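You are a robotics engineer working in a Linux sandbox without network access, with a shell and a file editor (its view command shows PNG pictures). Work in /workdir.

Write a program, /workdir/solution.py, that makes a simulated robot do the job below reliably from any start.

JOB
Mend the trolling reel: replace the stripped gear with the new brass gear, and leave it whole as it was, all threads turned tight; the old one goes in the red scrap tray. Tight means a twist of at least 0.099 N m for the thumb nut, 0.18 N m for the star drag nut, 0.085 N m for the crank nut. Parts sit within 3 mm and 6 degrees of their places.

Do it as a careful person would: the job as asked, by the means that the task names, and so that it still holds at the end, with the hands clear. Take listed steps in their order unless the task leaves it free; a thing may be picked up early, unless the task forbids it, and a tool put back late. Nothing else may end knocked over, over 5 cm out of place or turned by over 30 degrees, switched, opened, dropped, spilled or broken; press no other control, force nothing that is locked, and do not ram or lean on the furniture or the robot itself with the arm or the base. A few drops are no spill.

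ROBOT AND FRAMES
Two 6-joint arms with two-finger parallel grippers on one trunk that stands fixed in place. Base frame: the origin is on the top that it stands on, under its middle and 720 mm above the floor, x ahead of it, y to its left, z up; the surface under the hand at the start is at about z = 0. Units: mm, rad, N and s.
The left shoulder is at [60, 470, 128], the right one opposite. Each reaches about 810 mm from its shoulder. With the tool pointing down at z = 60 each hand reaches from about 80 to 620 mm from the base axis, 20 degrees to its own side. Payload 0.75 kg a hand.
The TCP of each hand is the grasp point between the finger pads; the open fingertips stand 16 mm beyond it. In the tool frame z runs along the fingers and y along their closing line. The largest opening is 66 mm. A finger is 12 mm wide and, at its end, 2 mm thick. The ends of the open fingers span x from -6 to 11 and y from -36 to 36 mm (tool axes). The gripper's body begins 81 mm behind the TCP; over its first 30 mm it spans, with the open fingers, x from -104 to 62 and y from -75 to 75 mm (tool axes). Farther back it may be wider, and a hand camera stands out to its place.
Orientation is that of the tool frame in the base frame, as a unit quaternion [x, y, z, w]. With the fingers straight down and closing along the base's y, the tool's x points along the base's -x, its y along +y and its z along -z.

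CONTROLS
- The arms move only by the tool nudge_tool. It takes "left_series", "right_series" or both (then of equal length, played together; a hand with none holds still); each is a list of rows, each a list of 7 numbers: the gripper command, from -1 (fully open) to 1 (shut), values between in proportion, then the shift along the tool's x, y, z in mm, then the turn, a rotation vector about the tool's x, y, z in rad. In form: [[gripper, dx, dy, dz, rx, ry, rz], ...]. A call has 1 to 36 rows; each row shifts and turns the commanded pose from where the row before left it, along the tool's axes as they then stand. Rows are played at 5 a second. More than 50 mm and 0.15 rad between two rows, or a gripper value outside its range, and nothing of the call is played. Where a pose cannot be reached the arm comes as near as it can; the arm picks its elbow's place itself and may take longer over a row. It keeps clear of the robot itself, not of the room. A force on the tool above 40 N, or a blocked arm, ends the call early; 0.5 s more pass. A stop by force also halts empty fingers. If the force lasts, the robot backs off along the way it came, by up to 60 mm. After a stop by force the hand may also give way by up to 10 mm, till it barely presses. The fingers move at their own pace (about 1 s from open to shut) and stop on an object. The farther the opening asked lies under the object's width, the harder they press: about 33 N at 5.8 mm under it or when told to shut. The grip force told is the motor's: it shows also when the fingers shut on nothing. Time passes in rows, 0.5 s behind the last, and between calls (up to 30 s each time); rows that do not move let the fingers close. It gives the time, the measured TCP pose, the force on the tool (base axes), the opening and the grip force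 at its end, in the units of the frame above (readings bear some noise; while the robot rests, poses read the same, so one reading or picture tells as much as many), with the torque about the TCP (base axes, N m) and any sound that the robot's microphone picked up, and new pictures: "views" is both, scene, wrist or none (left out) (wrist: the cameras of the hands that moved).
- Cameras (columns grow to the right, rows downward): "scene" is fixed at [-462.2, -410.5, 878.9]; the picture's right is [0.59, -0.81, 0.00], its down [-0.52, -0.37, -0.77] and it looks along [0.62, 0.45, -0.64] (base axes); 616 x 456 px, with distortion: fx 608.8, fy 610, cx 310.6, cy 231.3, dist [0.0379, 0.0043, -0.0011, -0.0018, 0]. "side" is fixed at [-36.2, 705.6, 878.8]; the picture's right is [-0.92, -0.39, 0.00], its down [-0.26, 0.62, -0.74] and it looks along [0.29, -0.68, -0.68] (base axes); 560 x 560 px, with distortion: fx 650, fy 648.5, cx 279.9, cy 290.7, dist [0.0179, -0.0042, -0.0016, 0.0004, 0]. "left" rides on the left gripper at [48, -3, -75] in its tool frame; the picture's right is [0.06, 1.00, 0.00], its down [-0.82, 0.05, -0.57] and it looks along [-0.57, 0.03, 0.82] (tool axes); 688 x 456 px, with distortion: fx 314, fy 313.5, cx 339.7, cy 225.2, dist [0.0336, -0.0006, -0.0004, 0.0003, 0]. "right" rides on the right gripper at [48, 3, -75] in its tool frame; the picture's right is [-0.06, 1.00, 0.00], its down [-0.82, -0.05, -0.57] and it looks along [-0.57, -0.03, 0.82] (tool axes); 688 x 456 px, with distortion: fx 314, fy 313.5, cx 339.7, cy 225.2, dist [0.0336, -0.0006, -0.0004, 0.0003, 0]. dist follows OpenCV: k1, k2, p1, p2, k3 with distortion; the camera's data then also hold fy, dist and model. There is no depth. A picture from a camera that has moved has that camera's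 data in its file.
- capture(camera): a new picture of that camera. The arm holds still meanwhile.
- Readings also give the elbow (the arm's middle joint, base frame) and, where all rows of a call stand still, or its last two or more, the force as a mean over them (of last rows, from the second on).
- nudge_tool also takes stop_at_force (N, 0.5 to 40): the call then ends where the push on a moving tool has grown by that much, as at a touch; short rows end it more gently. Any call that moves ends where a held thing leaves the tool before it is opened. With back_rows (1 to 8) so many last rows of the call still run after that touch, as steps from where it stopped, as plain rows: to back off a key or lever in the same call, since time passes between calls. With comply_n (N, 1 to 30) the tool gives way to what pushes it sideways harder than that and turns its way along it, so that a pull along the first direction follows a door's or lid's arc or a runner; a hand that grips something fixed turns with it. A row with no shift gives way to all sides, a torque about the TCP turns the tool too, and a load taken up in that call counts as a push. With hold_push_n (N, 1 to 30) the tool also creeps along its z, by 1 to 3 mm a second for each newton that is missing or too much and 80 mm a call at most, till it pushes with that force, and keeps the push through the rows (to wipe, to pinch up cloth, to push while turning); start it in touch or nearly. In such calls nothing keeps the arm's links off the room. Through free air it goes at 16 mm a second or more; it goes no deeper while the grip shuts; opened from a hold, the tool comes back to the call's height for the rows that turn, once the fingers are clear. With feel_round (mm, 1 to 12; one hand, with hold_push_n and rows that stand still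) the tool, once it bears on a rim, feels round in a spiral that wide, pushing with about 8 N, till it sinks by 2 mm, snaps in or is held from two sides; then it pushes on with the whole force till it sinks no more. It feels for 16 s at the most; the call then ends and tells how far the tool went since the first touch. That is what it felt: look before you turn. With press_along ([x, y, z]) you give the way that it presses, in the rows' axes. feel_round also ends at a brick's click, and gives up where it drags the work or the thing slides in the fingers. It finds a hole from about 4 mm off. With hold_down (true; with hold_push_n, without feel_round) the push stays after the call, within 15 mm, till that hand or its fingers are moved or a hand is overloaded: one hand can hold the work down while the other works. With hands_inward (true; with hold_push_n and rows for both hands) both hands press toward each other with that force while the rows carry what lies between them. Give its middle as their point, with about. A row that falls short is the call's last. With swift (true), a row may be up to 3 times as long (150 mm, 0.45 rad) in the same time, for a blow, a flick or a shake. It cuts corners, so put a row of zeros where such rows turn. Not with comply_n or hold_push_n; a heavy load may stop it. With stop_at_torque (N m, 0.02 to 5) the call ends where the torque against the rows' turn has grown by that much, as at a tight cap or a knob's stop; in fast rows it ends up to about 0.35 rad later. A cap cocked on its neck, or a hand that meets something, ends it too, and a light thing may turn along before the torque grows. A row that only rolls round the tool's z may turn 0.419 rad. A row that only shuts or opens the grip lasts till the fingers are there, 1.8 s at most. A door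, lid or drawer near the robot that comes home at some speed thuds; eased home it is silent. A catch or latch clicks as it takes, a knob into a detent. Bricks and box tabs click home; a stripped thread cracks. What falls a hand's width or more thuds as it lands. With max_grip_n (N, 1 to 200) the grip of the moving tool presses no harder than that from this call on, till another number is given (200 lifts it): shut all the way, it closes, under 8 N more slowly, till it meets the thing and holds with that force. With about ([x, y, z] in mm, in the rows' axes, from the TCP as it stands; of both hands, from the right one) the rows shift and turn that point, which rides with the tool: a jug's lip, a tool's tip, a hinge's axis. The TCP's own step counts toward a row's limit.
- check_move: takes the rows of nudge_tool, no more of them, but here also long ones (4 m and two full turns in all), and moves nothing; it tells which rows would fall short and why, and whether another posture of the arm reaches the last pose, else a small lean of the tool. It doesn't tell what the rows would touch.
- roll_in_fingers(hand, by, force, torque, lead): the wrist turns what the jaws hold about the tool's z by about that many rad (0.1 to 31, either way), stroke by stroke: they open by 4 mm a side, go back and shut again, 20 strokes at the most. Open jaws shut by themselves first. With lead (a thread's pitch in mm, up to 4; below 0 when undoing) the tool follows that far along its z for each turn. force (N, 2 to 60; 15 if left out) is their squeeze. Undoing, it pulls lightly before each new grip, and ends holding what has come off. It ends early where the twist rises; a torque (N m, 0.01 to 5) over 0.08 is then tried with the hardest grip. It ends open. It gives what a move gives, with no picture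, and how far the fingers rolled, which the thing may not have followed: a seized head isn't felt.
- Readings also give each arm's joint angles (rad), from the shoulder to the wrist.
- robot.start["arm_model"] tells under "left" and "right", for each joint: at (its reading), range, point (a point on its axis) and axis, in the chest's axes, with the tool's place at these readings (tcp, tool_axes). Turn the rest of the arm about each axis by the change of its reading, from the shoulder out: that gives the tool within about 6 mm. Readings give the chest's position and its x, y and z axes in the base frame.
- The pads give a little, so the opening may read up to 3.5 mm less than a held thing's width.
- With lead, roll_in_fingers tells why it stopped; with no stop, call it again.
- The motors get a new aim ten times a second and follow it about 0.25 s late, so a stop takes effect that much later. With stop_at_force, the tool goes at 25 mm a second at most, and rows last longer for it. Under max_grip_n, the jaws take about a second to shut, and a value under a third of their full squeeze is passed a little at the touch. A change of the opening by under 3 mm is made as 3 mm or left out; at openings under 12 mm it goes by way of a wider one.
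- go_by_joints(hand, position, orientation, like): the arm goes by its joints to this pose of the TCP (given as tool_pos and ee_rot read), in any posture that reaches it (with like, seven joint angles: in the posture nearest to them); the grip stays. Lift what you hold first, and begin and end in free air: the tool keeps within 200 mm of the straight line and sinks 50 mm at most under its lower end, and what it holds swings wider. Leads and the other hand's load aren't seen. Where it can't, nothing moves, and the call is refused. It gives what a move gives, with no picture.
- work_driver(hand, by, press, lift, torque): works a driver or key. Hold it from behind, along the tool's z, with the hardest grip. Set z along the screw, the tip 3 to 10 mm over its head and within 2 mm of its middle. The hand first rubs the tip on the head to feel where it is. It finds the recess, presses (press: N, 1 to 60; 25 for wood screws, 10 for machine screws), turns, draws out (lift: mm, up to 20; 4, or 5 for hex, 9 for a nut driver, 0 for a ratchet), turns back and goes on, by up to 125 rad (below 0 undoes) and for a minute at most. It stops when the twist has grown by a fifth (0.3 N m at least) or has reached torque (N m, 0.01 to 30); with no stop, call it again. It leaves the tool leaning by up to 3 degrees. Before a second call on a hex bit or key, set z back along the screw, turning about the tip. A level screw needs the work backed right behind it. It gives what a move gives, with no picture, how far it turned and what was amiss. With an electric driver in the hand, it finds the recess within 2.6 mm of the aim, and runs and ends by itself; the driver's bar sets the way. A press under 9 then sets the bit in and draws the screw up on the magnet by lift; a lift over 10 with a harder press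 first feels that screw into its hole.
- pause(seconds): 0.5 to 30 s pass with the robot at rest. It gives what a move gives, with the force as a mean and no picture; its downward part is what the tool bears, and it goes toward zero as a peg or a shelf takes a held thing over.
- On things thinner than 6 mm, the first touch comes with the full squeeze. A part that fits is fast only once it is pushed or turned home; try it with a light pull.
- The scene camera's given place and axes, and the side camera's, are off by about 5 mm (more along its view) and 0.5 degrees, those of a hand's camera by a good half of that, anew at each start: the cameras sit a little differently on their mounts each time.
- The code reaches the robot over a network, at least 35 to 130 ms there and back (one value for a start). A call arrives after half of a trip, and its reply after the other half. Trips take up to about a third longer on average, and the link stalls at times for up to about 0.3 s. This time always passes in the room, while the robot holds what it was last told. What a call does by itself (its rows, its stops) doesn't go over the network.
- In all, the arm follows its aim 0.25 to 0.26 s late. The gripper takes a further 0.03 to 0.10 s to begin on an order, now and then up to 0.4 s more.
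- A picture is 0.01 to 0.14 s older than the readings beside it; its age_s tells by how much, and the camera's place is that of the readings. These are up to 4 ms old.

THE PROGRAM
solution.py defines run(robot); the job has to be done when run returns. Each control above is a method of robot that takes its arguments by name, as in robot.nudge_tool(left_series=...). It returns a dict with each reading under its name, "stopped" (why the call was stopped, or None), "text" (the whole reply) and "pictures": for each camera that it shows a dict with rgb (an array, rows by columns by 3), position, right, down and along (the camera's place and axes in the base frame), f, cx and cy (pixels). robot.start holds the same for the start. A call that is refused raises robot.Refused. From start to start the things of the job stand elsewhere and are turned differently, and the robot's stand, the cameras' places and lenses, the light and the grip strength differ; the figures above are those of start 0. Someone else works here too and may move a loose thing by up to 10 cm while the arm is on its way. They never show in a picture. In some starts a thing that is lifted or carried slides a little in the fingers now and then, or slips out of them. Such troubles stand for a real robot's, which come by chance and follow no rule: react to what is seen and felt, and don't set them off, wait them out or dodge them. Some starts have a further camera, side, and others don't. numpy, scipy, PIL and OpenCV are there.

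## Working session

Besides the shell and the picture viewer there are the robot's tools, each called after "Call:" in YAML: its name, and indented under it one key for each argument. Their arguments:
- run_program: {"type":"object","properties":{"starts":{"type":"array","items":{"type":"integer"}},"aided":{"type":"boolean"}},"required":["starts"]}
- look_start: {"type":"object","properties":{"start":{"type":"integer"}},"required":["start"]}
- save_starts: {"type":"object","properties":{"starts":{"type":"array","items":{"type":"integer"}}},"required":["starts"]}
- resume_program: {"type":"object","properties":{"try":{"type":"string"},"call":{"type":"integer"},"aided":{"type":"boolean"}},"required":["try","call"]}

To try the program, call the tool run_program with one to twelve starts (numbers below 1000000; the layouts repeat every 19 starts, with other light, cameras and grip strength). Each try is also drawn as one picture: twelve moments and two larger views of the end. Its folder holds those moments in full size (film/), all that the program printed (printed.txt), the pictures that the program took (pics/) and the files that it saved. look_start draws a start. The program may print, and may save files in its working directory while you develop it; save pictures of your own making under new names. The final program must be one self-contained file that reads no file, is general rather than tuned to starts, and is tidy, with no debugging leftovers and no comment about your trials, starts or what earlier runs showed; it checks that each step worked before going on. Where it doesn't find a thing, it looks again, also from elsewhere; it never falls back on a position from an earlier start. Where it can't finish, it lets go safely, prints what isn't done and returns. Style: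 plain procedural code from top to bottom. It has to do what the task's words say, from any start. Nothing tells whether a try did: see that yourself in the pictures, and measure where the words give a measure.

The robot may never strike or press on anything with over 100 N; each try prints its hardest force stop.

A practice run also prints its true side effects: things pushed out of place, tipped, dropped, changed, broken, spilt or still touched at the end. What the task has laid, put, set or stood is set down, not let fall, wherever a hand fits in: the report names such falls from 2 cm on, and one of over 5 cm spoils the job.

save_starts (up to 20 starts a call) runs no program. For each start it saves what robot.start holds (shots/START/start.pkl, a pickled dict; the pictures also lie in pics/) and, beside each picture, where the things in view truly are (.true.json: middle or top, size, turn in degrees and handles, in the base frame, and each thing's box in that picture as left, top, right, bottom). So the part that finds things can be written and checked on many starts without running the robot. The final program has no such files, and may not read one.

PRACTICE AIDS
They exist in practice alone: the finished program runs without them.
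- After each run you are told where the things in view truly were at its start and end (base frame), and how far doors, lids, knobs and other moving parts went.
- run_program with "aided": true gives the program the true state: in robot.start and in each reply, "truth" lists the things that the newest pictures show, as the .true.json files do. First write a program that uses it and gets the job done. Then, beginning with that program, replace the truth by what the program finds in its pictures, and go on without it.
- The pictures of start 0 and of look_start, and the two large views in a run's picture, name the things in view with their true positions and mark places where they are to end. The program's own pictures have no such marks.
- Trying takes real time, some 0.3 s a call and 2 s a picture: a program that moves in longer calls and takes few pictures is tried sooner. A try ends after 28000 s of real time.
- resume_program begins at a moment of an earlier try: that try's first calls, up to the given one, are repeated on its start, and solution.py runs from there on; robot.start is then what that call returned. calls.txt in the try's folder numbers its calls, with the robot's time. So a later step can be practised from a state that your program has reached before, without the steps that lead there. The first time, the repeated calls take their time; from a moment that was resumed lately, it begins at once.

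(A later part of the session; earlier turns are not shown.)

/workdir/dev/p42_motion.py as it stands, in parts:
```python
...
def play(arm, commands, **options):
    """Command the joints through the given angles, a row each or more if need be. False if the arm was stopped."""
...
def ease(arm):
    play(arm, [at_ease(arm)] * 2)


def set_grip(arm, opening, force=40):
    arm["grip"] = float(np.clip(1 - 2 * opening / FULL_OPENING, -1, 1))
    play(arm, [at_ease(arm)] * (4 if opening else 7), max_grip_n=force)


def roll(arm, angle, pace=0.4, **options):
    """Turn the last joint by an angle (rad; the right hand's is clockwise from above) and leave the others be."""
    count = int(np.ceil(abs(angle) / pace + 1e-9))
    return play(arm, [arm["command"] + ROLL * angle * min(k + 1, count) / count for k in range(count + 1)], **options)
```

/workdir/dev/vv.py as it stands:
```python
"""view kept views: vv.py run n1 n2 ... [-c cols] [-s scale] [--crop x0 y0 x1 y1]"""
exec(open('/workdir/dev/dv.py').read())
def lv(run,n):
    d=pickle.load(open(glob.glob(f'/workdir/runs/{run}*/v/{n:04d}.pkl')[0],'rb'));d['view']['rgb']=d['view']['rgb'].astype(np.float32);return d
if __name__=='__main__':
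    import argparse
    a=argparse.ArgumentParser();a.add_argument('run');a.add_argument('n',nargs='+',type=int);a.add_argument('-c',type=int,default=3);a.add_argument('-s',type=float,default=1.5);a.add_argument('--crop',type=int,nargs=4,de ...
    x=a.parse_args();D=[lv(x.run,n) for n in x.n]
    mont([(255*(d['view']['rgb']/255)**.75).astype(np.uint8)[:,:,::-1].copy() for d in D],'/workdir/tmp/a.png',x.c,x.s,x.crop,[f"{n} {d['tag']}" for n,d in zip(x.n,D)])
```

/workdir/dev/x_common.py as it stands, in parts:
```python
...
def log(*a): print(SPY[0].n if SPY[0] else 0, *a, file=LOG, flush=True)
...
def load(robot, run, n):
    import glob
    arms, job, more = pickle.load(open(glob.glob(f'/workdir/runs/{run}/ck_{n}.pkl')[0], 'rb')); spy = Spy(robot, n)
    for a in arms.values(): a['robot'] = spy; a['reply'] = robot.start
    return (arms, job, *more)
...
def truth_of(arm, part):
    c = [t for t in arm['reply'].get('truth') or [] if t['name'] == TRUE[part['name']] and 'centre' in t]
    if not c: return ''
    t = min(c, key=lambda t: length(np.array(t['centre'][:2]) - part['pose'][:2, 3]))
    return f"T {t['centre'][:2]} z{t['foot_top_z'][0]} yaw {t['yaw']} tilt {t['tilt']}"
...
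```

```bash
cd /workdir && cat dev/p62_reel.py dev/p70_survey.py dev/x_common.py dev/e16.py dev/mk.sh
```

```text
# ---------------------------------------------------------------------------------------------
# Taking parts off the reel and putting them back.
# ---------------------------------------------------------------------------------------------


def on_axis(job, part, height, yaw):
    """A part's pose on its pin."""
    return frame((*(job["reel"] @ part["seat"])[:2, 3], height), yaw)


def aim_at(arm, job, part, wanted_roll):
    """Measure a part on the reel anew. Returns the gripping pose that is nearest to a wanted roll of the wrist."""
    view = look(arm, job, part if part["period"] > 10 else None)
    if part["period"] > 10:
        share, pose = fit_part(view, job, part, part["pose"], spread((0.6, 0.6, 1.0), (0.3, 0.3, 8)))
        if share > 0.5:
            part["pose"] = on_axis(job, part, part["pose"][2, 3], yaw_of(pose))
    part["pose"] = facing(arm, turned(part["pose"], part["seat_period"]), part["grip"], wanted_roll)
    return part["pose"] @ part["grip"]


def come_to(arm, job, part, wanted_roll):
    """Bring the open fingers from wherever they are round a part on the reel."""
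    set_grip(arm, part["opening"])
    part["pose"] = facing(arm, turned(part["pose"], part["seat_period"]), part["grip"], wanted_roll)
    tool = part["pose"] @ part["grip"]
    travel(arm, raised(tool, TRAVEL_HEIGHT - tool[2, 3]))
    settle(arm, over(part, aim_at(arm, job, part, wanted_roll), 6), 1.0, 2.0)
    settle(arm, aim_at(arm, job, part, wanted_roll), 0.7)
    settle(arm, aim_at(arm, job, part, wanted_roll), 0.5)


def stroke(arm, part, angle, pace=0.4, **options):
    """Turn a gripped nut with the wrist. False if the turn was stopped."""
    before = arm["joints"][5]
    done = roll(arm, angle, pace, **options)
    turn = arm["joints"][5] - before
    part["pose"] = raised(part["pose"] @ frame(yaw=-np.degrees(turn)), -part["pitch"] * turn / (2 * np.pi))
    return done


def comes_away(arm):
    """Pull lightly on what the fingers hold."""
    free = swing(arm, 9, 2) > 5
    ease(arm)
    return free


def shift_grip(arm, job, part, wanted_roll):
    """Open the fingers round a nut and roll them back for another stroke."""
    set_grip(arm, part["opening"])
    part["pose"] = facing(arm, turned(part["pose"], part["seat_period"]), part["grip"], wanted_roll)
    roll(arm, roll_for(arm, part["pose"] @ part["grip"]) - arm["joints"][5])
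    settle(arm, aim_at(arm, job, part, wanted_roll) if part["period"] > 10 else part["pose"] @ part["grip"], 0.7, 1.5)


def unscrew(arm, job, part):
    for count in range(14):
        close_on(arm, part, 20 if count else 40)
        stroke(arm, part, -ROLL_LIMIT - arm["joints"][5])
        part["pose"][2, 3] = min(part["pose"][2, 3], part["thread"])
        take_hold(arm, part)
        if comes_away(arm):
            return
        part["place"] = "reel"
        shift_grip(arm, job, part, ROLL_LIMIT)
    raise RuntimeError(f"the {part['name']} does not come off")


def draw_off(arm, job, part):
    """Lift the held part along its pin till it is clear of it."""
    for _ in range(12):
        pose = tool_pose(arm) @ part["held"]
        if pose[2, 3] > part["clear"] + 4:
            return
        move(arm, on_axis(job, part, min(pose[2, 3] + 20, part["clear"] + 10), yaw_of(pose)) @ inverse(part["held"]), 4, False)
    raise RuntimeError(f"the {part['name']} sticks on its pin")


def take_off(arm, job, part):
    come_to(arm, job, part, ROLL_LIMIT if part["pitch"] else 0.0)
    if part["pitch"]:
        unscrew(arm, job, part)
    else:
        close_on(arm, part, 30)
        take_hold(arm, part)
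    draw_off(arm, job, part)
    inspect_held(arm, job, part)


def line_up(arm, job, part, yaw, height):
    """Hold a part 3 mm over a height on its pin, so that the shoulder alone can lower it on."""
    for _ in range(4):
        settle(arm, swung_up(arm, on_axis(job, part, height, yaw) @ inverse(part["held"]), 3), 0.35, 0.8)
        inspect_held(arm, job, part)
        if miss(arm, swung_up(arm, on_axis(job, part, height, yaw) @ inverse(part["held"]), 3))[0] < 0.5:
            return


def foot_of(arm, part):
    return (tool_pose(arm) @ part["held"])[2, 3]


def slide_down(arm, job, part, yaw, height):
    """Lower a part along its pin to a height; where it hangs up, shake it. False if it stays up."""
    hung = 0
    while foot_of(arm, part) > height + 1.2 and hung < 3:
        before = foot_of(arm, part)
        aim = max(before - 10, height - 3)
        move(arm, on_axis(job, part, aim, yaw) @ inverse(part["held"]), 2.5, False)
        if foot_of(arm, part) > max(aim + 4, height + 1.2):
            swing(arm, -5)
            shake(arm, arm["command"], 2.0)
            ease(arm)
        hung = hung + 1 if foot_of(arm, part) > before - 2 else 0
    return hung < 3


def screw_on(arm, job, part):
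    for count in range(16):
        if not stroke(arm, part, ROLL_LIMIT - arm["joints"][5], 0.2, stop_at_torque=0.1):
            return
        if count == 0 and comes_away(arm):
            raise RuntimeError(f"the {part['name']} did not take on its thread")
        part["place"] = "reel"
        shift_grip(arm, job, part, -ROLL_LIMIT)
        close_on(arm, part, 25)
    raise RuntimeError(f"the {part['name']} does not come tight")


def put_on(arm, job, part):
    seat = facing(arm, turned(job["reel"] @ part["seat"], part["seat_period"]), inverse(part["held"]),
                  -ROLL_LIMIT if part["pitch"] else 0.0)
    yaw = yaw_of(seat)
    tool = seat @ inverse(part["held"])
    travel(arm, raised(tool, TRAVEL_HEIGHT - tool[2, 3]))
    inspect_held(arm, job, part)
    line_up(arm, job, part, yaw, part["clear"])
    if part["gate"] < part["clear"]:
        slide_down(arm, job, part, yaw, part["gate"] + 6)
        line_up(arm, job, part, yaw, part["gate"])
    swing(arm, -8)
    if not slide_down(arm, job, part, yaw, part.get("thread", seat[2, 3])):
        raise RuntimeError(f"the {part['name']} does not go down on its pin")
    if part["pitch"]:
        part["pose"] = on_axis(job, part, part["thread"], yaw)
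        screw_on(arm, job, part)
    else:
        let_go(arm, part, "reel")


# ---------------------------------------------------------------------------------------------
# Getting to know the scene and the arms.
# ---------------------------------------------------------------------------------------------


def side_of(arm):
    return 1 if arm["hand"] == "left" else -1


def withdraw(arm):
    """Take a hand up and out to its own side."""
    here = tool_pose(arm)
    move(arm, raised(here, max(0.0, 340 - here[2, 3])))
    move(arm, tips_at((270, 440 * side_of(arm), 325), 0))


def lookout(arm, job, offset, height, yaw):
    """A pose over a place beside the reel; the offset's y and the yaw are mirrored to the arm's own side."""
    place = job["reel"][:2, 3] + (offset[0], offset[1] * side_of(arm))
    return tips_at((*place, height), -yaw * side_of(arm))


def whole_reel(job):
    """The reel with the parts that are on it, in its own frame."""
    return REEL + [piece for part in job["parts"] if part["place"] == "reel" for piece in placed(part["shape"], part["seat"])]


def find_reel(job):
    match, job["reel"] = locate(job["views"], whole_reel(job), (150, 0, 0), (200, 350), np.arange(-180, 180, 15), 4)[0]
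    if match < 0.22:
        raise RuntimeError("the reel is not in sight")
    for part in job["parts"]:
        part["pose"] = job["reel"] @ part["seat"]


def get_bearings(arm, job):
    """Find a hand's camera on its mount, and calibrate the arm on the reel. Returns the views taken."""
    set_grip(arm, FULL_OPENING)
    for offset, yaw in (((60, 150), 60), ((20, 200), 90), ((100, 220), 30)):
        move(arm, lookout(arm, job, offset, 290, yaw))
        play(arm, [arm["command"]], views="wrist")
        picture = arm["reply"]["pictures"][arm["hand"]]
        arm["bench"] = make_view(picture)["bench"]
        arm["mount"] = find_mount(picture, forward(arm["chain"], arm["joints"])[0], arm["width"])
        if arm["mount"] is not None:
            break
    else:
        raise RuntimeError(f"the {arm['hand']} camera does not show the fingers")
    views, pivot = [], frame(carry(job["reel"], (20, 0, 60)))
    for offset, height, yaw in (((30, 130), 220, 80), ((0, 200), 230, 120), ((110, 190), 220, 150), ((70, 120), 200, 20)):
        move(arm, lookout(arm, job, offset, height, yaw))
        for _ in range(0 if views else 2):
            view = hand_view(arm)
            yaws = yaw_of(job["reel"]) + np.arange(-15, 16, 5)
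            seen = locate([view], whole_reel(job), job["reel"][:3, 3], 70, yaws, 2.5)[0][1]
            correct(arm, view, pivot, seen @ inverse(job["reel"]), np.diag(spread((3, 3, 12), (4, 4, 2)) ** 2))
        view = look(arm, job)
        views += [view] * view["calibrated"]
    if len(views) < 2:
        raise RuntimeError(f"the {arm['hand']} camera does not show the reel")
    return views


def survey(arms, job):
    job["views"] = [make_view(arms["right"]["robot"].start["pictures"][name]) for name in ("scene", "side")
                    if name in arms["right"]["robot"].start["pictures"]]
    find_reel(job)
    withdraw(arms["left"])
    job["views"] += get_bearings(arms["right"], job)
    foot = LEAFLET[:2] + [block(23, 230, -1, 0, "bench", "", (3, 0))]
    job["leaflet"] = locate(job["views"], foot, (330, -100, 0), (200, 250), np.arange(-40, 41, 2.5), 5)[0][1]
    job["tray"] = locate(job["views"], TRAY, (150, 0, 0), (200, 400), np.arange(0, 180, 10), 4)[0][1]
    gear = job["parts"][-1]
    for view in job["views"][:1:-1]:
        if sight(view, job, gear, np.array([150, -150, 0]), (200, 280), [0]):
            gear["place"] = "bench"
            break


import pickle, os, time, traceback
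np.set_printoptions(precision=2, suppress=True, linewidth=220)
LOG = open('log.txt', 'w'); SPY = [None]; LAST = {}
def log(*a): print(SPY[0].n if SPY[0] else 0, *a, file=LOG, flush=True)
def deg6(x): return np.r_[x[:3], np.degrees(x[3:])]
class Spy:
    def __init__(s, robot, n0=0): s.r = robot; s.start = robot.start; s.Refused = robot.Refused; s.n = n0; SPY[0] = s
    def __getattr__(s, name):
        def f(**k):
            rep = getattr(s.r, name)(**k); s.n += 1
            extra = [l for l in rep['text'].split('\n') if not l.startswith(('t:', 'left_', 'right_', 'left joints', 'right joints', 'chest', 'every row')) and 'stops so far' not in l]
            if extra and name != 'capture': log('   #', name, ' | '.join(extra)[:300])
            return rep
        return f
def st(tag, arm):
    T = tool_pose(arm); r = arm['reply']; h = arm['hand']
    log('  ', tag, 't', r['t'], 'tip', tips_of(arm).round(1), 'yaw %.1f lean %.1f' % (yaw_of(T @ DOWN), lean_of(T)), 'w', arm['width'], arm['squeeze'], 'F', r[h + '_wrist_force'], 'Tz', r[h + '_ft_torque'][2], 'q6 %.2f' % arm['joints'][5])
def keep(tag, arm, view, job=None):
    os.makedirs('v', exist_ok=True)
    pickle.dump(dict(view=view | {'rgb': view['rgb'].astype(np.uint8), 'blind': view['blind']}, tool=tool_pose(arm), mount=camera_mount(arm), width=arm['width'], joints=arm['joints'], truth=arm['reply'].get('truth'), tag=tag,
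                     job=job and {k: v for k, v in job.items() if k != 'views'}), open('v/%04d.pkl' % SPY[0].n, 'wb'))
def save(arms, job, *more):
    pickle.dump(({h: {k: v for k, v in a.items() if k not in ('robot', 'reply')} for h, a in arms.items()}, job, more), open('ck_%d.pkl' % SPY[0].n, 'wb')); log('CHECKPOINT', *more)
def load(robot, run, n):
    import glob
    arms, job, more = pickle.load(open(glob.glob(f'/workdir/runs/{run}/ck_{n}.pkl')[0], 'rb')); spy = Spy(robot, n)
    for a in arms.values(): a['robot'] = spy; a['reply'] = robot.start
    return (arms, job, *more)
TRUE = {'crank nut': 'crank nut', 'crank': 'reel crank', 'star drag nut': 'star drag nut', 'thumb nut': 'thumb nut', 'side cover': 'reel side cover', 'old gear': 'stripped gear', 'new gear': 'new brass gear'}
def truth_of(arm, part):
    c = [t for t in arm['reply'].get('truth') or [] if t['name'] == TRUE[part['name']] and 'centre' in t]
    if not c: return ''
    t = min(c, key=lambda t: length(np.array(t['centre'][:2]) - part['pose'][:2, 3]))
    return f"T {t['centre'][:2]} z{t['foot_top_z'][0]} yaw {t['yaw']} tilt {t['tilt']}"
def ps(p): return f"{p[:3, 3].round(1)} yaw {yaw_of(p):.1f} lean {lean_of(p):.1f}"
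def wrapped(name, after, before=None):
    if name not in globals(): return
    f = globals()[name]
    def g(*a, **k):
        n = SPY[0].n
        if before: before(*a, **k)
        r = f(*a, **k); after(r, SPY[0].n - n, *a, **k); return r
    globals()[name] = g
wrapped('fit_solids', lambda r, n, *a, **k: LAST.update(fit=r))
wrapped('hand_view', lambda r, n, arm: LAST.update(arm=arm))
def _cal(r, n, arm, view, l, o, pivot):
    f = LAST['fit']; log('   cal', r, '%.2f' % f['share'], f['matched'], deg6(gap_between(pivot, inverse(f['motion']) @ pivot)).round(1), 'err', np.degrees(joint_errors(arm)).round(1), arm['errors'][12:15].round(1), deg6(arm['errors'][15:]).round(1))
wrapped('calibrate', _cal)
wrapped('look', lambda r, n, arm, job, *a: keep('look', arm, r, job))
wrapped('fit_part', lambda r, n, view, job, part, pose, *a, **k: log('   fit', part['name'], '%.2f' % r[0], LAST['fit']['matched'], ps(r[1]), 'by', (r[1] - pose)[:3, 3].round(1), truth_of(LAST['arm'], part) if 'arm' in LAST else ''))
wrapped('locate', lambda r, n, *a, **k: log('   locate', [(round(m, 2), p[:2, 3].round().tolist(), round(yaw_of(p))) for m, p in r[:2]]))
wrapped('inspect_held', lambda r, n, arm, job, part: log('   held', (inverse(FINGERTIPS) @ part['held'])[:3, 3].round(1), deg6(untwist(part['held'] @ part['grip']))[3:].round(1)))
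wrapped('settle', lambda r, n, arm, goal, *a, **k: log('   settle', n, np.array(miss(arm, goal)).round(1), 'z %.1f' % tips_of(arm)[2]))
wrapped('set_grip', lambda r, n, arm, o, *a, **k: st('grip', arm) if not o else None)
wrapped('stroke', lambda r, n, arm, *a, **k: st(f'stroke {r}', arm))
wrapped('swing', lambda r, n, arm, h, *a, **k: st('swing %.1f -> %.1f' % (h, r), arm))
wrapped('move', lambda r, n, arm, goal, pace=25, free=True: None if free else st('push to %.1f' % (goal @ FINGERTIPS)[2, 3], arm))
wrapped('free_spot', lambda r, n, *a, **k: log('   spot', ps(r)))
for _n in ('take_off', 'set_down', 'pick_up', 'put_on', 'slide_down', 'line_up', 'draw_off', 'tighten', 'recover', 'search', 'set_upright'):
    wrapped(_n, lambda r, n, *a, _n=_n, **k: log('<', _n, n, r), lambda arm, job, part, *a, _n=_n, **k: log('>', _n, part['name']))
def snap(arm, tag, job=None):
    v = hand_view(arm); keep(tag, arm, v, job); return v
def run(robot):
    arms, job, *_ = load(robot, '021_start0', 419); arm = arms['right']
    for a, b in zip(job['parts'], make_parts()): a['shape'] = b['shape']
    try:
        for part in [job['parts'][7]] + job['parts'][5::-1]:
            pick_up(arm, job, part); save(arms, job, 'picked', part['name'])
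            put_on(arm, job, part); snap(arm, 'put'); log(truth_of(arm, part)); save(arms, job, 'put', part['name'])
            if part['pitch']: break
            part['pose'] = job['reel'] @ part['seat']; move(arm, raised(tool_pose(arm), TRAVEL_HEIGHT - tool_pose(arm)[2, 3]), 8)
    except Exception:
        log(traceback.format_exc()); print(traceback.format_exc()[-200:]); save(arms, job, 'fail')
#!/bin/bash
cd /workdir; cat dev/p[0-9]*.py dev/x_common.py "$@" > solution.py; python3 -m py_compile solution.py
```

```bash
cd /workdir && tail -60 runs/022_start0/log.txt | cut -c1-220; tail -3 runs/022_start0/calls.txt | cut -c1-300; cat dev/vo.py
```

```text
501 < slide_down 3 True
503 < put_on 31 None
504 T [125.0, -109.0] z84.0 yaw -90.0 tilt 0
504 CHECKPOINT put side cover
505 > pick_up thumb nut
510    cal False 0.86 25 [ 0.7 -0.3 -0.  -0.1 -0.1  0. ] err [-0.1  0.3  0.1  0.5  2.9 -5.3] [10.7 -0.3  0.7] [ 0.3  0.1 -0.2 -0.1 -0.2 -0. ]
510    locate [(0.89, [211.0, -1.0], 60), (0.05, [231.0, 13.0], 60)]
510    fit thumb nut 0.75 15 [210.8  -0.9  -0.6] yaw 60.1 lean 0.0 by [ 0.1 -0.3 -0. ] T [211.0, -1.0] z0.0 yaw -102.0 tilt 0
512    settle 2 [0.5 0.2 0.3] z 25.5
513    cal True 0.86 48 [ 0.7 -0.3 -0.  -0.  -0.1 -0.2] err [-0.2  0.3  0.1  0.4  2.9 -5.3] [10.5 -0.3  0.7] [ 0.3  0.1 -0.2 -0.1 -0.2 -0. ]
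513    locate [(0.89, [212.0, -1.0], 60), (-1.0, [203.0, -9.0], 60)]
513    fit thumb nut 1.00 21 [211.6  -1.3  -0.6] yaw 60.1 lean 0.0 by [-0.2 -0.4 -0. ] T [211.0, -1.0] z0.0 yaw -102.0 tilt 0
517    settle 3 [0.3 0.8 0.7] z 6.7
518    grip t 1054.2 tip [211.4  -1.9   6.9] yaw 60.4 lean 0.8 w 14.0 32.8 F [-0.7, -5.0, 0.0] Tz 0.03 q6 0.32
520    cal True 0.90 63 [-0.1 -0.  -0.4 -0.   0.  -0. ] err [-0.2  0.4  0.1  0.4  2.9 -5.3] [10.5 -0.3  0.7] [ 0.3  0.1 -0.2 -0.1 -0.2 -0. ]
520    fit thumb nut 0.95 19 [211.5  -2.8  19.4] yaw 60.1 lean 0.6 by [ 0.  -0.  -0.2] T [211.0, -2.0] z20.0 yaw -101.0 tilt 1
520    held [-0.8  0.2  7.7] [-0.4 -0.5  0.3]
520 < pick_up 15 None
520 CHECKPOINT picked thumb nut
520 > put_on thumb nut
524    cal True 0.97 223 [-0.7 -0.7 -0.1  0.4 -0.2  0.2] err [-0.1  0.2  0.2  0.4  2.9 -5.4] [10.5 -0.4  0.6] [ 0.3  0.1 -0.2 -0.1 -0.2 -0. ]
524    fit thumb nut 0.90 18 [133.7 -79.6 188. ] yaw -109.8 lean 0.5 by [ 0.2  0.5 -0.6] T [132.0, -79.0] z188.0 yaw 91.0 tilt 0
524    held [-0.3  0.2  8.2] [-0.4 -0.1  0.3]
524 > line_up thumb nut
536    settle 12 [0.6 0.2 0.3] z 124.1
537    cal True 0.93 212 [-0.1 -0.2 -0.1  0.2 -0.1  0.1] err [-0.1  0.2  0.2  0.4  2.9 -5.4] [10.5 -0.5  0.7] [ 0.3  0.1 -0.2 -0.1 -0.2 -0. ]
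537    fit thumb nut 0.70 15 [133.5 -79.2 116. ] yaw -110.1 lean 0.5 by [ 0.  -0.   0.1] T [133.0, -79.0] z116.0 yaw 90.0 tilt 0
537    held [-0.3  0.2  8.2] [-0.4 -0.1  0.3]
549    settle 12 [0.6 0.7 0.4] z 124.8
550    cal True 0.93 205 [-0.3 -0.3 -0.   0.1 -0.1  0. ] err [-0.   0.2  0.2  0.4  2.9 -5.3] [10.5 -0.5  0.7] [ 0.3  0.1 -0.2 -0.1 -0.2 -0. ]
550    fit thumb nut 0.85 17 [133.9 -78.5 116.8] yaw -109.8 lean 0.7 by [ 0. -0. -0.] T [133.0, -78.0] z117.0 yaw 91.0 tilt 0
550    held [-0.3  0.2  8.2] [-0.4 -0.1  0.3]
550 < line_up 26 None
551    swing -8.0 -> -7.7 t 1124.7 tip [133.7 -79.  117.3] yaw -109.4 lean 0.5 w 14.0 33.5 F [-0.6, -8.9, 3.4] Tz 0.0 q6 -2.87
551 > slide_down thumb nut
551 < slide_down 0 True
552    stroke True t 1134.9 tip [133.7 -78.8 116.1] yaw -81.3 lean 0.9 w 14.0 33.5 F [0.4, -3.6, 4.3] Tz 0.05 q6 2.92
553    swing 9.0 -> 0.2 t 1136.4 tip [133.9 -78.8 116.3] yaw -81.4 lean 0.9 w 14.0 32.4 F [0.9, 8.5, -16.9] Tz 0.02 q6 2.92
558    settle 2 [0.4 0.7 0.2] z 117.3
559    grip t 1148.6 tip [133.9 -79.1 117.5] yaw -106.8 lean 0.3 w 15.1 21.8 F [0.2, -7.5, -3.1] Tz -0.01 q6 -2.91
560    stroke True t 1157.8 tip [133.8 -79.1 116.9] yaw -80.7 lean 0.4 w 15.1 21.2 F [1.4, 3.4, -0.2] Tz 0.04 q6 2.91
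568    settle 6 [0.6 0.7 0.2] z 115.1
569    grip t 1176.9 tip [134.1 -78.4 115.4] yaw -110.7 lean 0.2 w 14.6 23.7 F [-1.6, -1.7, 0.0] Tz 0.02 q6 -2.85
570    stroke True t 1186.4 tip [133.7 -78.5 114.8] yaw -81.0 lean 0.1 w 14.3 22.3 F [0.4, -1.2, 0.0] Tz 0.05 q6 2.91
575    settle 3 [0.3 0.1 0.2] z 115.2
576    grip t 1199.8 tip [134.2 -79.3 115.2] yaw -111.1 lean 0.2 w 14.6 22.8 F [0.7, -1.5, 0.3] Tz 0.0 q6 -2.84
577    stroke True t 1210.5 tip [134.1 -79.2 114.6] yaw -80.8 lean 0.2 w 14.3 22.8 F [1.2, 6.6, -0.3] Tz 0.07 q6 2.91
580    settle 1 [0.6 0.7 0.3] z 115.0
581    grip t 1219.5 tip [134.2 -78.5 115.3] yaw -110.6 lean 0.2 w 15.1 22.3 F [1.5, -0.9, 0.6] Tz -0.02 q6 -2.85
582    stroke True t 1228.5 tip [133.7 -78.6 114.6] yaw -80.7 lean 0.1 w 15.1 22.2 F [-1.3, -4.9, -3.2] Tz 0.07 q6 2.91
588    settle 4 [0.4 0.4 0.4] z 114.0
589    grip t 1244.2 tip [134.1 -78.7 114.1] yaw -110.7 lean 0.2 w 14.8 22.9 F [-0.4, -7.5, -1.9] Tz -0.01 q6 -2.85
590    stroke True t 1254.0 tip [133.8 -78.7 113.6] yaw -80.5 lean 0.3 w 14.8 23.2 F [0.1, -2.7, 0.6] Tz 0.1 q6 2.91
594    settle 2 [0.2 0.9 0.3] z 113.8
595    grip t 1265.3 tip [134.1 -78.8 113.8] yaw -110.8 lean 0.3 w 14.3 24.2 F [2.1, 5.6, -0.3] Tz -0.04 q6 -2.85
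596    # nudge_tool stopped in row 17 (right hand): the torque grew by the amount asked; the commanded pose is now the measured one
596    stroke False t 1270.8 tip [133.8 -79.8 113.7] yaw 77.5 lean 0.3 w 14.3 24.2 F [0.3, 0.1, -1.2] Tz -0.19 q6 0.15
596 < put_on 76 None
597 T [133.0, -79.0] z104.0 yaw 99.0 tilt 0
597 CHECKPOINT put thumb nut
595 1265.3 s nudge_tool
596 1270.8 s nudge_tool
597 1271.7 s nudge_tool
"""overlay a part (or the reel) on kept views: vo.py run part n1 n2 ..."""
exec(open('/workdir/dev/vv.py').read().rsplit("if __name__",1)[0])
run,name=sys.argv[1:3];ims=[]
for n in map(int,sys.argv[3:]):
    d=lv(run,n);v=d['view'];job=d['job'];fresh=make_parts()
    for a,b in zip(job['parts'],fresh): a['shape']=b['shape']
    if name=='reel':
        S=placed(REEL,job['reel'])+solids_of(job,('reel',));ims.append(overlay(v,S+solids_of(job,('left','right','bench')),count=len(S),size=480));continue
    part=job['parts'][int(name)];sh,pose=fit_part(v,job,part,part['pose'],spread((3,3,1.5),(.3,.3,turn_sigma(part,4))));print(n,round(sh,2),pose[:3,3],round(yaw_of(pose),1))
    S=placed(part['shape'],pose);ims.append(overlay(v,S+scenery(job,part),count=len(S),size=360,margin=25))
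mont(ims,'/workdir/tmp/a.png',3 if name=='reel' else 4,1)
```

```bash
cd /workdir && cat > dev/e17.py <<'EOF'
def run(robot):
    arms, job, *_ = load(robot, '022_start0', 597); arm = arms['right']
    part = job['parts'][4]
    def row(tag, pic=True):
        r = arm['reply']
        if pic: play(arm, [arm['command']] * 3, views='wrist'); r = arm['reply']
        log(tag, 'Tz', r['right_ft_torque'][2], 'q6 %.3f lag %.1f' % (arm['joints'][5], 1000 * (arm['command'][5] - arm['joints'][5])), 'w', arm['width'], arm['squeeze'], truth_of(arm, part), 'F', r['right_wrist_force'])
    try:
        row('start')
        set_grip(arm, 0, 200); row('hard')
        for k in range(6):
            roll(arm, -0.02); row('back')
        for k in range(22):
            roll(arm, 0.02 if k < 14 else 0.06); row('fwd')
        ease(arm); row('eased')
        for k in range(10):
            roll(arm, -0.015); row('back')
    except Exception:
        log(traceback.format_exc()); print(traceback.format_exc()[-200:])
EOF
dev/mk.sh dev/e17.py
```

```text
(no output)
```

Call:
resume_program:
  try: "022"
  call: 597
  aided: true

```text
refused: try: one of 011_start0, 012_start0, 013_start0, 014_start0, 015_start0, 016_start0, 017_start0, 018_start0, 019_start0, 020_start9, 021_start0, 022_start0
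```

Call:
resume_program:
  try: "022_start0"
  call: 597
  aided: true

```text
start 0: the program ran to its end; ended at 1346 s after 81 calls; force stops 2, the hardest at 44 N; side effects: none; picture: runs/023_start0/film.png
truly, at the start (base frame, mm): new brass gear middle [245.0, -94.0, 8.0], turned -46.0 degrees; reel side cover middle [125.0, -110.0, 100.0], turned -90.0 degrees; reel crank middle [105.0, -110.0, 154.0], turned -90.0 degrees; thumb nut middle [133.0, -79.0, 113.0], turned -90.0 degrees; thumb nut middle [133.0, -141.0, 113.0], turned -90.0 degrees; star drag nut middle [105.0, -112.0, 123.0], turned -90.0 degrees; crank nut middle [105.0, -110.0, 153.0], turned -90.0 degrees; red scrap tray top [137.0, 147.0, 4.0], turned -85.0 degrees; rod handle leaflet middle [444.0, 630.0, 133.0], turned -90.0 degrees; reel leaflet middle [435.0, -146.0, 133.0], turned -107.0 degrees; reel seat middle [176.0, 765.0, 36.0], turned -74.0 degrees; blue trim ring middle [40.0, 633.0, 4.0], turned -121.0 degrees
truly, at the end (base frame, mm): new brass gear middle [105.0, -110.0, 92.0], turned -140.0 degrees; reel side cover middle [165.0, -282.0, 16.0], turned -81.0 degrees; reel crank middle [76.0, -282.0, 17.0], turned -89.0 degrees; thumb nut middle [211.0, -1.0, 9.0], turned -102.0 degrees; thumb nut middle [240.0, -194.0, 9.0], turned -89.0 degrees; star drag nut middle [136.0, 28.0, 7.0], turned -90.0 degrees; crank nut middle [0.0, -192.0, 8.0], turned -55.0 degrees; stripped gear middle [272.0, -28.0, 8.0], turned -24.0 degrees; red scrap tray top [137.0, 147.0, 4.0], turned -85.0 degrees; red scrap tray middle [137.0, 147.0, 13.0], turned -85.0 degrees; reel leaflet middle [435.0, -146.0, 133.0], turned -107.0 degrees; rod handle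 leaflet middle [444.0, 630.0, 133.0], turned -90.0 degrees
```

```bash
cd /workdir; cat runs/023_start0/log.txt | cut -c1-200; ls runs/023_start0; tail -4 runs/023_start0/calls.txt
```

```text
598 start Tz 0.02 q6 2.913 lag -2761.9 w 0.0 0.1 T [211.0, -1.0] z0.0 yaw -102.0 tilt 0 F [-1.5, -4.0, -3.0]
599    # nudge_tool right hand out of reach, approached as far as the arm can: row 2 (row 2: joint 6 at its end (1 is at the shoulder); short by 3.0 mm and 0.14 rad)
599    grip t 1255.8 tip [132.  -83.6 164.9] yaw -89.2 lean 4.0 w 0.0 0.0 F [-2.3, -6.9, -5.7] Tz 0.05 q6 3.05
600 hard Tz 0.07 q6 3.054 lag -139.8 w 0.0 0.1 T [211.0, -1.0] z0.0 yaw -102.0 tilt 0 F [-3.0, -4.7, -5.8]
602 back Tz -0.05 q6 3.045 lag -151.3 w 0.0 0.0 T [211.0, -1.0] z0.0 yaw -102.0 tilt 0 F [-2.0, -5.1, -4.8]
604 back Tz -0.01 q6 3.019 lag -145.3 w 0.0 0.1 T [211.0, -1.0] z0.0 yaw -102.0 tilt 0 F [-1.8, 0.4, -0.8]
606 back Tz -0.06 q6 3.002 lag -147.8 w 0.0 0.0 T [211.0, -1.0] z0.0 yaw -102.0 tilt 0 F [-0.5, -1.2, -1.4]
608 back Tz -0.05 q6 2.984 lag -149.9 w 0.0 0.0 T [211.0, -1.0] z0.0 yaw -102.0 tilt 0 F [-0.1, -1.0, -1.8]
610 back Tz -0.04 q6 2.958 lag -144.1 w 0.0 0.0 T [211.0, -1.0] z0.0 yaw -102.0 tilt 0 F [-0.6, -0.9, -0.2]
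612 back Tz -0.03 q6 2.944 lag -149.6 w 0.0 0.0 T [211.0, -1.0] z0.0 yaw -102.0 tilt 0 F [-0.2, 2.4, 1.0]
614 fwd Tz 0.02 q6 2.958 lag -144.4 w 0.0 0.0 T [211.0, -1.0] z0.0 yaw -102.0 tilt 0 F [0.3, 1.0, 0.9]
616 fwd Tz 0.0 q6 2.972 lag -138.3 w 0.0 0.1 T [211.0, -1.0] z0.0 yaw -102.0 tilt 0 F [1.0, 5.2, 2.5]
618 fwd Tz 0.01 q6 3.001 lag -146.7 w 0.0 0.0 T [211.0, -1.0] z0.0 yaw -102.0 tilt 0 F [-0.3, 0.3, 1.0]
620 fwd Tz 0.03 q6 3.012 lag -138.1 w 0.0 0.0 T [211.0, -1.0] z0.0 yaw -102.0 tilt 0 F [-0.9, -5.9, -3.4]
622 fwd Tz 0.02 q6 3.032 lag -137.7 w 0.0 0.1 T [211.0, -1.0] z0.0 yaw -102.0 tilt 0 F [-1.2, -2.6, -2.2]
624 fwd Tz 0.05 q6 3.052 lag -138.5 w 0.0 0.0 T [211.0, -1.0] z0.0 yaw -102.0 tilt 0 F [-0.8, -4.4, -4.3]
626 fwd Tz 0.04 q6 3.058 lag -123.7 w 0.0 0.0 T [211.0, -1.0] z0.0 yaw -102.0 tilt 0 F [-1.3, -1.3, -2.5]
628 fwd Tz 0.05 q6 3.058 lag -104.0 w 0.0 0.0 T [211.0, -1.0] z0.0 yaw -102.0 tilt 0 F [-1.9, -1.8, -3.2]
630 fwd Tz 0.01 q6 3.060 lag -85.5 w 0.0 0.1 T [211.0, -1.0] z0.0 yaw -102.0 tilt 0 F [-0.2, -0.1, -0.2]
632 fwd Tz 0.04 q6 3.059 lag -65.4 w 0.0 0.0 T [211.0, -1.0] z0.0 yaw -102.0 tilt 0 F [-0.8, -0.2, -0.6]
634 fwd Tz 0.07 q6 3.059 lag -45.4 w 0.0 0.1 T [211.0, -1.0] z0.0 yaw -102.0 tilt 0 F [0.2, -0.5, -0.2]
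636 fwd Tz 0.03 q6 3.059 lag -35.6 w 0.0 0.1 T [211.0, -1.0] z0.0 yaw -102.0 tilt 0 F [0.1, 0.0, -0.3]
638 fwd Tz 0.06 q6 3.060 lag -36.1 w 0.0 0.0 T [211.0, -1.0] z0.0 yaw -102.0 tilt 0 F [0.1, -0.1, -1.3]
640 fwd Tz 0.04 q6 3.060 lag -36.0 w 0.0 0.0 T [211.0, -1.0] z0.0 yaw -102.0 tilt 0 F [-0.1, 0.2, 0.1]
642 fwd Tz 0.03 q6 3.060 lag -36.0 w 0.0 0.2 T [211.0, -1.0] z0.0 yaw -102.0 tilt 0 F [-1.6, -1.5, -1.6]
644 fwd Tz 0.01 q6 3.060 lag -35.9 w 0.0 0.1 T [211.0, -1.0] z0.0 yaw -102.0 tilt 0 F [0.0, -1.7, -0.9]
646 fwd Tz 0.0 q6 3.060 lag -35.8 w 0.0 0.0 T [211.0, -1.0] z0.0 yaw -102.0 tilt 0 F [-0.9, -1.2, -0.8]
648 fwd Tz 0.0 q6 3.060 lag -35.7 w 0.0 0.2 T [211.0, -1.0] z0.0 yaw -102.0 tilt 0 F [-0.4, -0.7, -1.1]
650 fwd Tz 0.01 q6 3.060 lag -36.5 w 0.0 0.0 T [211.0, -1.0] z0.0 yaw -102.0 tilt 0 F [-0.9, -0.6, 0.3]
652 fwd Tz -0.02 q6 3.060 lag -36.5 w 0.0 0.1 T [211.0, -1.0] z0.0 yaw -102.0 tilt 0 F [-0.4, -0.8, -0.1]
654 fwd Tz 0.03 q6 3.060 lag -36.1 w 0.0 0.0 T [211.0, -1.0] z0.0 yaw -102.0 tilt 0 F [-0.9, -0.9, 0.4]
656 fwd Tz -0.04 q6 3.060 lag -36.1 w 0.0 0.1 T [211.0, -1.0] z0.0 yaw -102.0 tilt 0 F [-0.6, -0.5, -0.2]
658 eased Tz -0.01 q6 3.060 lag -35.9 w 0.0 0.0 T [211.0, -1.0] z0.0 yaw -102.0 tilt 0 F [-1.4, -2.3, -3.3]
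660 back Tz -0.06 q6 3.051 lag -41.8 w 0.0 0.1 T [211.0, -1.0] z0.0 yaw -102.0 tilt 0 F [-1.9, -0.3, -2.5]
662 back Tz -0.03 q6 3.032 lag -37.8 w 0.0 0.0 T [211.0, -1.0] z0.0 yaw -102.0 tilt 0 F [0.1, 1.7, -1.1]
664 back Tz -0.03 q6 3.018 lag -39.4 w 0.0 0.1 T [211.0, -1.0] z0.0 yaw -102.0 tilt 0 F [1.6, 5.4, 1.7]
666 back Tz -0.07 q6 2.998 lag -34.3 w 0.0 0.2 T [211.0, -1.0] z0.0 yaw -102.0 tilt 0 F [-0.1, 1.2, -0.7]
668 back Tz -0.03 q6 2.989 lag -40.0 w 0.0 0.0 T [211.0, -1.0] z0.0 yaw -102.0 tilt 0 F [0.5, 5.3, 1.3]
670 back Tz -0.07 q6 2.974 lag -39.9 w 0.0 0.0 T [211.0, -1.0] z0.0 yaw -102.0 tilt 0 F [0.8, 1.1, -0.7]
672 back Tz 0.01 q6 2.957 lag -38.1 w 0.0 0.0 T [211.0, -1.0] z0.0 yaw -102.0 tilt 0 F [0.6, 4.8, 1.2]
674 back Tz -0.02 q6 2.935 lag -31.6 w 0.0 0.1 T [211.0, -1.0] z0.0 yaw -102.0 tilt 0 F [-1.0, 1.7, -0.4]
676 back Tz -0.03 q6 2.927 lag -38.5 w 0.0 0.1 T [211.0, -1.0] z0.0 yaw -102.0 tilt 0 F [-0.7, -1.5, -1.2]
678 back Tz 0.01 q6 2.911 lag -36.9 w 0.0 0.1 T [211.0, -1.0] z0.0 yaw -102.0 tilt 0 F [-1.9, -6.1, -2.9]
calls.txt
film
film.png
log.txt
pics
printed.txt
solution.py
675 1342.8 s nudge_tool
676 1344.1 s nudge_tool
677 1345.1 s nudge_tool
678 1346.3 s nudge_tool
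```

View /workdir/runs/023_start0/film.png

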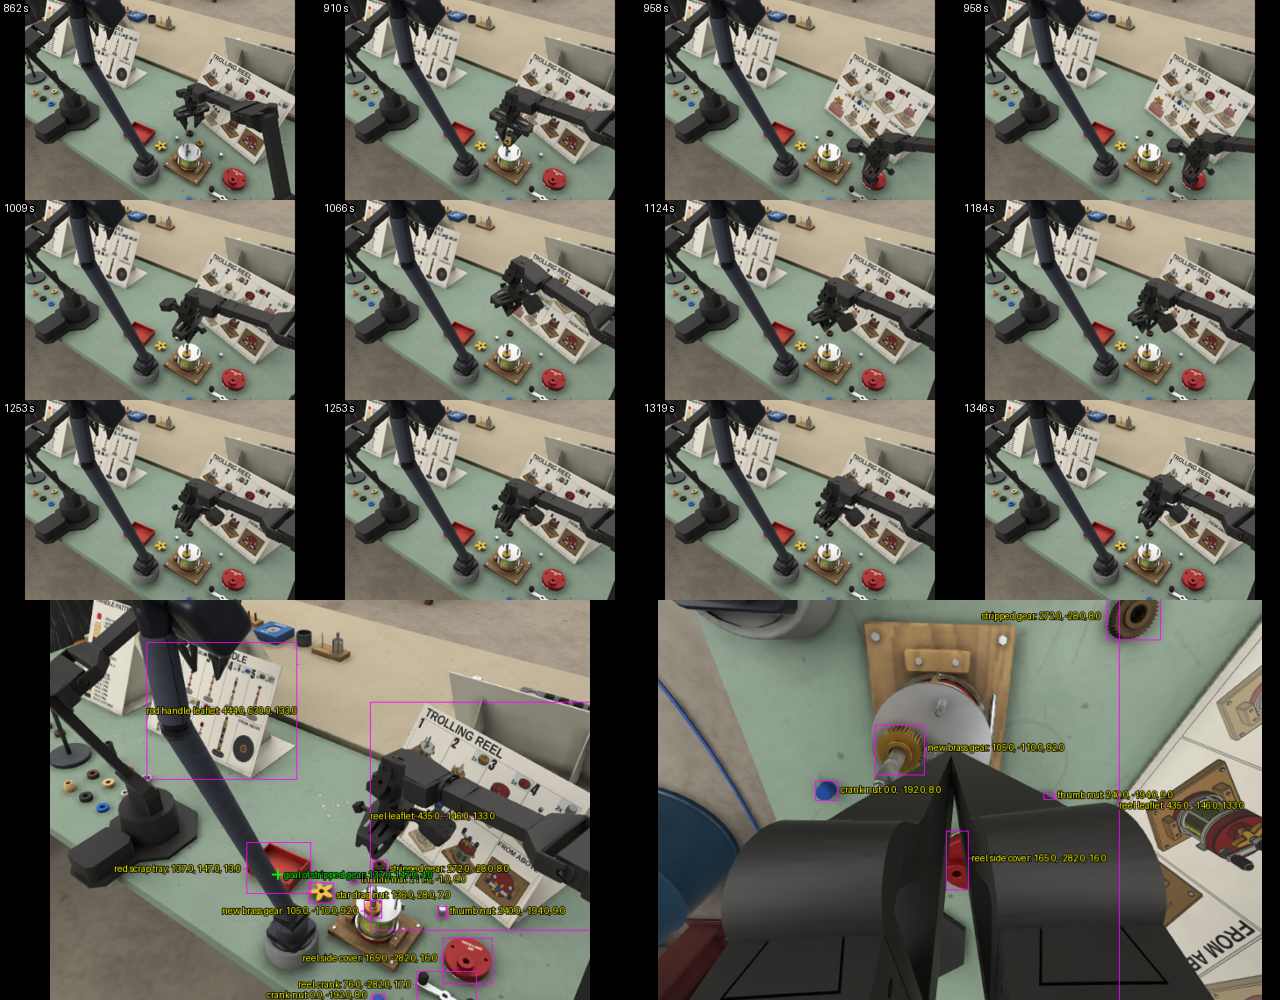

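```bash
cd /workdir; paste <(cut -d' ' -f1,2 runs/022_start0/calls.txt) <(cut -d' ' -f1,2,4- runs/023_start0/calls.txt) | awk 'NR%25==0 || (NR>415 && NR<480 && NR%3==0)' | head -60; cat runs/023_start0/printed.txt | head; grep -n "stopped" runs/022_start0/log.txt runs/021_start0/log.txt | cut -c1-200
```

```text
25 50.6	25 50.6 nudge_tool
50 103.9	50 103.9 nudge_tool
75 159.2	75 159.2 nudge_tool
100 207.4	100 207.4 nudge_tool
125 255.8	125 255.8 nudge_tool
150 303.9	150 303.9 nudge_tool
175 354.1	175 354.1 nudge_tool
200 406.0	200 406.0 nudge_tool
225 458.4	225 458.4 nudge_tool
250 513.7	250 513.7 nudge_tool
275 567.1	275 567.1 nudge_tool
300 620.0	300 620.0 nudge_tool
325 673.2	325 673.2 nudge_tool
350 731.5	350 731.5 nudge_tool
375 777.5	375 777.5 nudge_tool
400 827.3	400 827.3 nudge_tool
417 859.6	417 859.6 nudge_tool
420 863.3	420 863.3 check_move
423 870.0	423 870.0 nudge_tool
425 873.7	425 873.7 nudge_tool
426 875.6	426 875.6 nudge_tool
429 880.1	429 880.1 nudge_tool
432 886.2	432 886.2 nudge_tool
435 891.7	435 891.7 nudge_tool
438 901.3	438 901.3 nudge_tool
441 906.3	441 906.3 nudge_tool
444 911.3	444 911.3 nudge_tool
447 916.5	447 916.5 nudge_tool
450 923.9	450 923.9 nudge_tool
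453 929.6	453 929.6 nudge_tool
456 936.6	456 936.4 nudge_tool
459 943.0	459 942.8 nudge_tool
462 948.3	462 948.1 nudge_tool
465 952.3	465 952.1 nudge_tool
468 958.4	468 958.2 nudge_tool
471 964.9	471 964.6 nudge_tool
474 971.7	474 971.4 nudge_tool
475 973.3	475 973.0 nudge_tool
477 975.9	477 975.6 nudge_tool
500 1022.6	500 1021.7 nudge_tool
525 1072.3	525 1071.3 nudge_tool
550 1122.8	550 1121.6 nudge_tool
575 1197.8	575 1187.7 nudge_tool
	600 1257.0 nudge_tool
	625 1285.6 nudge_tool
	650 1314.2 nudge_tool
	675 1342.8 nudge_tool
runs/022_start0/log.txt:144:596    # nudge_tool stopped in row 17 (right hand): the torque grew by the amount asked; the commanded pose is now the measured one
```

```bash
cd /workdir && awk '$1>=435 && $1<=504' runs/022_start0/log.txt | grep -v " cal " | cut -c1-170; paste <(cut -d' ' -f1,2 runs/022_start0/calls.txt) <(cut -d' ' -f2,4- runs/023_start0/calls.txt) | sed -n 451,472p
```

```text
435    fit new gear 0.54 83 [249.9 -89.1  29.6] yaw 89.7 lean 1.5 by [ 0.5 -0.3  2.1] T [246.0, -93.0] z24.0 yaw -46.0 tilt 0
435    held [ 2.7 -0.   2.4] [-0.2 -0.8  0. ]
435 < pick_up 16 None
435 CHECKPOINT picked new gear
435 > put_on new gear
439    fit new gear 0.72 111 [ 104.4 -111.   192.5] yaw 0.2 lean 0.8 by [-0.5  0.3  1.6] T [103.0, -111.0] z193.0 yaw -136.0 tilt 1
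439    held [3.2 0.2 0.8] [-0.3 -1.6  0. ]
439 > line_up new gear
441    settle 2 [0.2 0.5 0.3] z 157.2
442    fit new gear 0.77 118 [ 105.9 -109.8  157.6] yaw 0.1 lean 0.6 by [-0.2 -0.1  0.9] T [105.0, -110.0] z157.0 yaw -136.0 tilt 2
442    held [ 3.5  0.1 -0.1] [-0.3 -2.3  0. ]
442 < line_up 3 None
442 > slide_down new gear
443    push to 147.3 t 909.6 tip [ 108.5 -109.6  147.7] yaw 0.1 lean 2.3 w 29.4 32.3 F [-1.1, 2.1, -3.6] Tz -0.03 q6 1.52
443 < slide_down 1 True
443 > line_up new gear
444    settle 1 [0.3 0.5 0.2] z 147.3
445    fit new gear 0.69 104 [ 105.7 -109.9  147.7] yaw 0.1 lean 0.6 by [-0.1  0.1  0.2] T [105.0, -111.0] z146.0 yaw -136.0 tilt 2
445    held [ 3.6  0.3 -0.4] [-0.3 -2.2  0. ]
445 < line_up 2 None
446    swing -8.0 -> -7.9 t 914.0 tip [ 109.6 -109.7  139.3] yaw 0.1 lean 2.5 w 29.4 32.9 F [-0.7, -5.5, 1.1] Tz 0.04 q6 1.52
446 > slide_down new gear
447    push to 129.3 t 916.5 tip [ 109.5 -109.6  131.9] yaw -0.2 lean 2.2 w 29.4 32.9 F [-0.2, 1.1, 0.8] Tz 0.02 q6 1.53
448    push to 121.9 t 919.0 tip [ 109.6 -110.   120.9] yaw -0.2 lean 2.2 w 29.4 33.3 F [0.8, 1.5, -4.3] Tz -0.05 q6 1.52
449    push to 110.9 t 921.5 tip [ 109.3 -109.5  110.9] yaw -0.2 lean 2.3 w 29.4 33.4 F [-0.5, -2.3, -4.4] Tz -0.09 q6 1.52
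450    push to 100.9 t 923.9 tip [ 109.3 -109.8  100.5] yaw -0.1 lean 2.5 w 29.4 32.9 F [-0.9, 10.2, 2.5] Tz 0.02 q6 1.52
451    push to 90.5 t 926.4 tip [ 109.2 -109.9   89.5] yaw 0.2 lean 2.4 w 29.4 33.0 F [-1.1, 0.5, -2.7] Tz 0.01 q6 1.51
452    push to 80.5 t 928.6 tip [ 108.9 -109.9   84.2] yaw 0.0 lean 2.3 w 29.4 32.3 F [-0.6, 5.9, 9.9] Tz 0.0 q6 1.51
452 < slide_down 6 True
454 < put_on 19 None
455 T [105.0, -110.0] z84.0 yaw -136.0 tilt 0
455 CHECKPOINT put new gear
456 > pick_up side cover
461    locate [(0.92, [150.0, -284.0], 0), (-1.0, [130.0, -307.0], 0)]
461    fit side cover 0.92 234 [ 149.9 -284.3    0.5] yaw 0.1 lean 0.3 by [-0.2  0.1 -0.4] T [169.0, -284.0] z0.0 yaw -90.0 tilt 0
462    settle 1 [0.7 0.5 0.3] z 40.0
463    locate [(0.86, [150.0, -286.0], 0), (-1.0, [142.0, -292.0], 0)]
463    fit side cover 0.88 268 [ 149.7 -286.1    0.1] yaw -0.0 lean 0.5 by [-0.3  0.3 -0.4] T [169.0, -284.0] z0.0 yaw -90.0 tilt 0
469    settle 5 [0.4 0.  0.4] z 22.6
470    grip t 962.7 tip [ 149.4 -283.2   22.6] yaw 90.1 lean 0.4 w 29.1 33.0 F [2.3, 2.8, -0.2] Tz -0.05 q6 -0.30
472    fit side cover 0.91 236 [ 148.5 -286.    26.7] yaw -0.2 lean 0.2 by [-0.4  0.2 -0. ] T [168.0, -284.0] z26.0 yaw -90.0 tilt 1
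472    held [ 2.5  0.2 22.5] [-0.2  0.3  0.3]
472 < pick_up 16 None
472 CHECKPOINT picked side cover
472 > put_on side cover
476    fit side cover 0.86 221 [ 105.6 -108.1  172.1] yaw 0.6 lean 0.7 by [ 0.  -0.1  0. ] T [125.0, -108.0] z171.0 yaw -90.0 tilt 0
476    held [ 2.6  0.1 22.5] [-0.4 -0.2 -0.3]
476 > line_up side cover
486    settle 10 [0.2 0.7 0.3] z 180.2
487    fit side cover 0.87 220 [ 106.1 -110.2  157.5] yaw 0.2 lean 0.8 by [ 0.  0. -0.] T [125.0, -110.0] z156.0 yaw -90.0 tilt 1
487    held [ 2.6  0.1 22.5] [-0.4 -0.2 -0.3]
487 < line_up 11 None
487 > slide_down side cover
488    push to 170.1 t 999.5 tip [ 105.9 -108.9  167.9] yaw 89.5 lean 0.7 w 29.1 33.8 F [-0.8, -4.0, -4.6] Tz -0.02 q6 0.01
489    push to 157.9 t 1001.9 tip [ 106.1 -107.7  156.6] yaw 89.6 lean 0.7 w 29.1 32.7 F [1.0, -0.1, -2.7] Tz 0.03 q6 0.01
490    push to 146.6 t 1004.2 tip [ 104.6 -108.4  144.2] yaw 89.6 lean 0.7 w 29.1 33.2 F [-0.3, -5.2, -6.5] Tz -0.04 q6 0.01
491    push to 139.5 t 1006.0 tip [ 105.5 -107.5  137.9] yaw 89.6 lean 0.7 w 29.1 33.4 F [-0.4, -1.2, -3.4] Tz -0.05 q6 0.01
491 < slide_down 4 True
491 > line_up side cover
496    settle 5 [0.2 0.5 0.4] z 139.0
497    fit side cover 0.89 218 [ 106.  -109.7  116.8] yaw -0.2 lean 0.2 by [-0.  -0.2 -0. ] T [125.0, -110.0] z116.0 yaw -91.0 tilt 0
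497    held [ 2.7  0.1 22.6] [-0.3  0.1 -0.4]
497 < line_up 6 None
498    swing -8.0 -> -7.2 t 1018.1 tip [ 106.2 -107.1  132.2] yaw 89.4 lean 0.9 w 29.1 32.9 F [-0.8, -8.0, -0.6] Tz 0.03 q6 0.01
498 > slide_down side cover
499    push to 122.2 t 1020.4 tip [ 106.  -107.1  123.5] yaw 89.9 lean 0.5 w 29.1 33.1 F [-0.1, 8.3, 3.6] Tz -0.02 q6 0.00
500    push to 113.5 t 1022.6 tip [ 106.  -107.2  114.4] yaw 89.6 lean 0.4 w 29.1 33.5 F [-0.1, 1.3, -2.3] Tz 0.01 q6 0.01
501    push to 104.4 t 1024.9 tip [ 106.  -107.2  107. ] yaw 89.6 lean 0.3 w 29.1 32.8 F [0.2, 0.6, 1.3] Tz -0.01 q6 0.01
501 < slide_down 3 True
503 < put_on 31 None
504 T [125.0, -109.0] z84.0 yaw -90.0 tilt 0
504 CHECKPOINT put side cover
451 926.4	926.4 nudge_tool
452 928.6	928.6 nudge_tool
453 929.6	929.6 nudge_tool
454 931.3	931.3 nudge_tool
455 932.1	932.1 nudge_tool
456 936.6	936.4 nudge_tool
457 936.7	936.5 check_move
458 938.1	938.0 nudge_tool
459 943.0	942.8 nudge_tool
460 945.4	945.2 nudge_tool
461 946.3	946.1 nudge_tool
462 948.3	948.1 nudge_tool
463 949.1	948.9 nudge_tool
464 950.7	950.5 nudge_tool
465 952.3	952.1 nudge_tool
466 954.6	954.4 nudge_tool
467 956.2	956.0 nudge_tool
468 958.4	958.2 nudge_tool
469 960.7	960.5 nudge_tool
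470 962.7	962.5 nudge_tool
471 964.9	964.6 nudge_tool
472 965.8	965.5 nudge_tool
```

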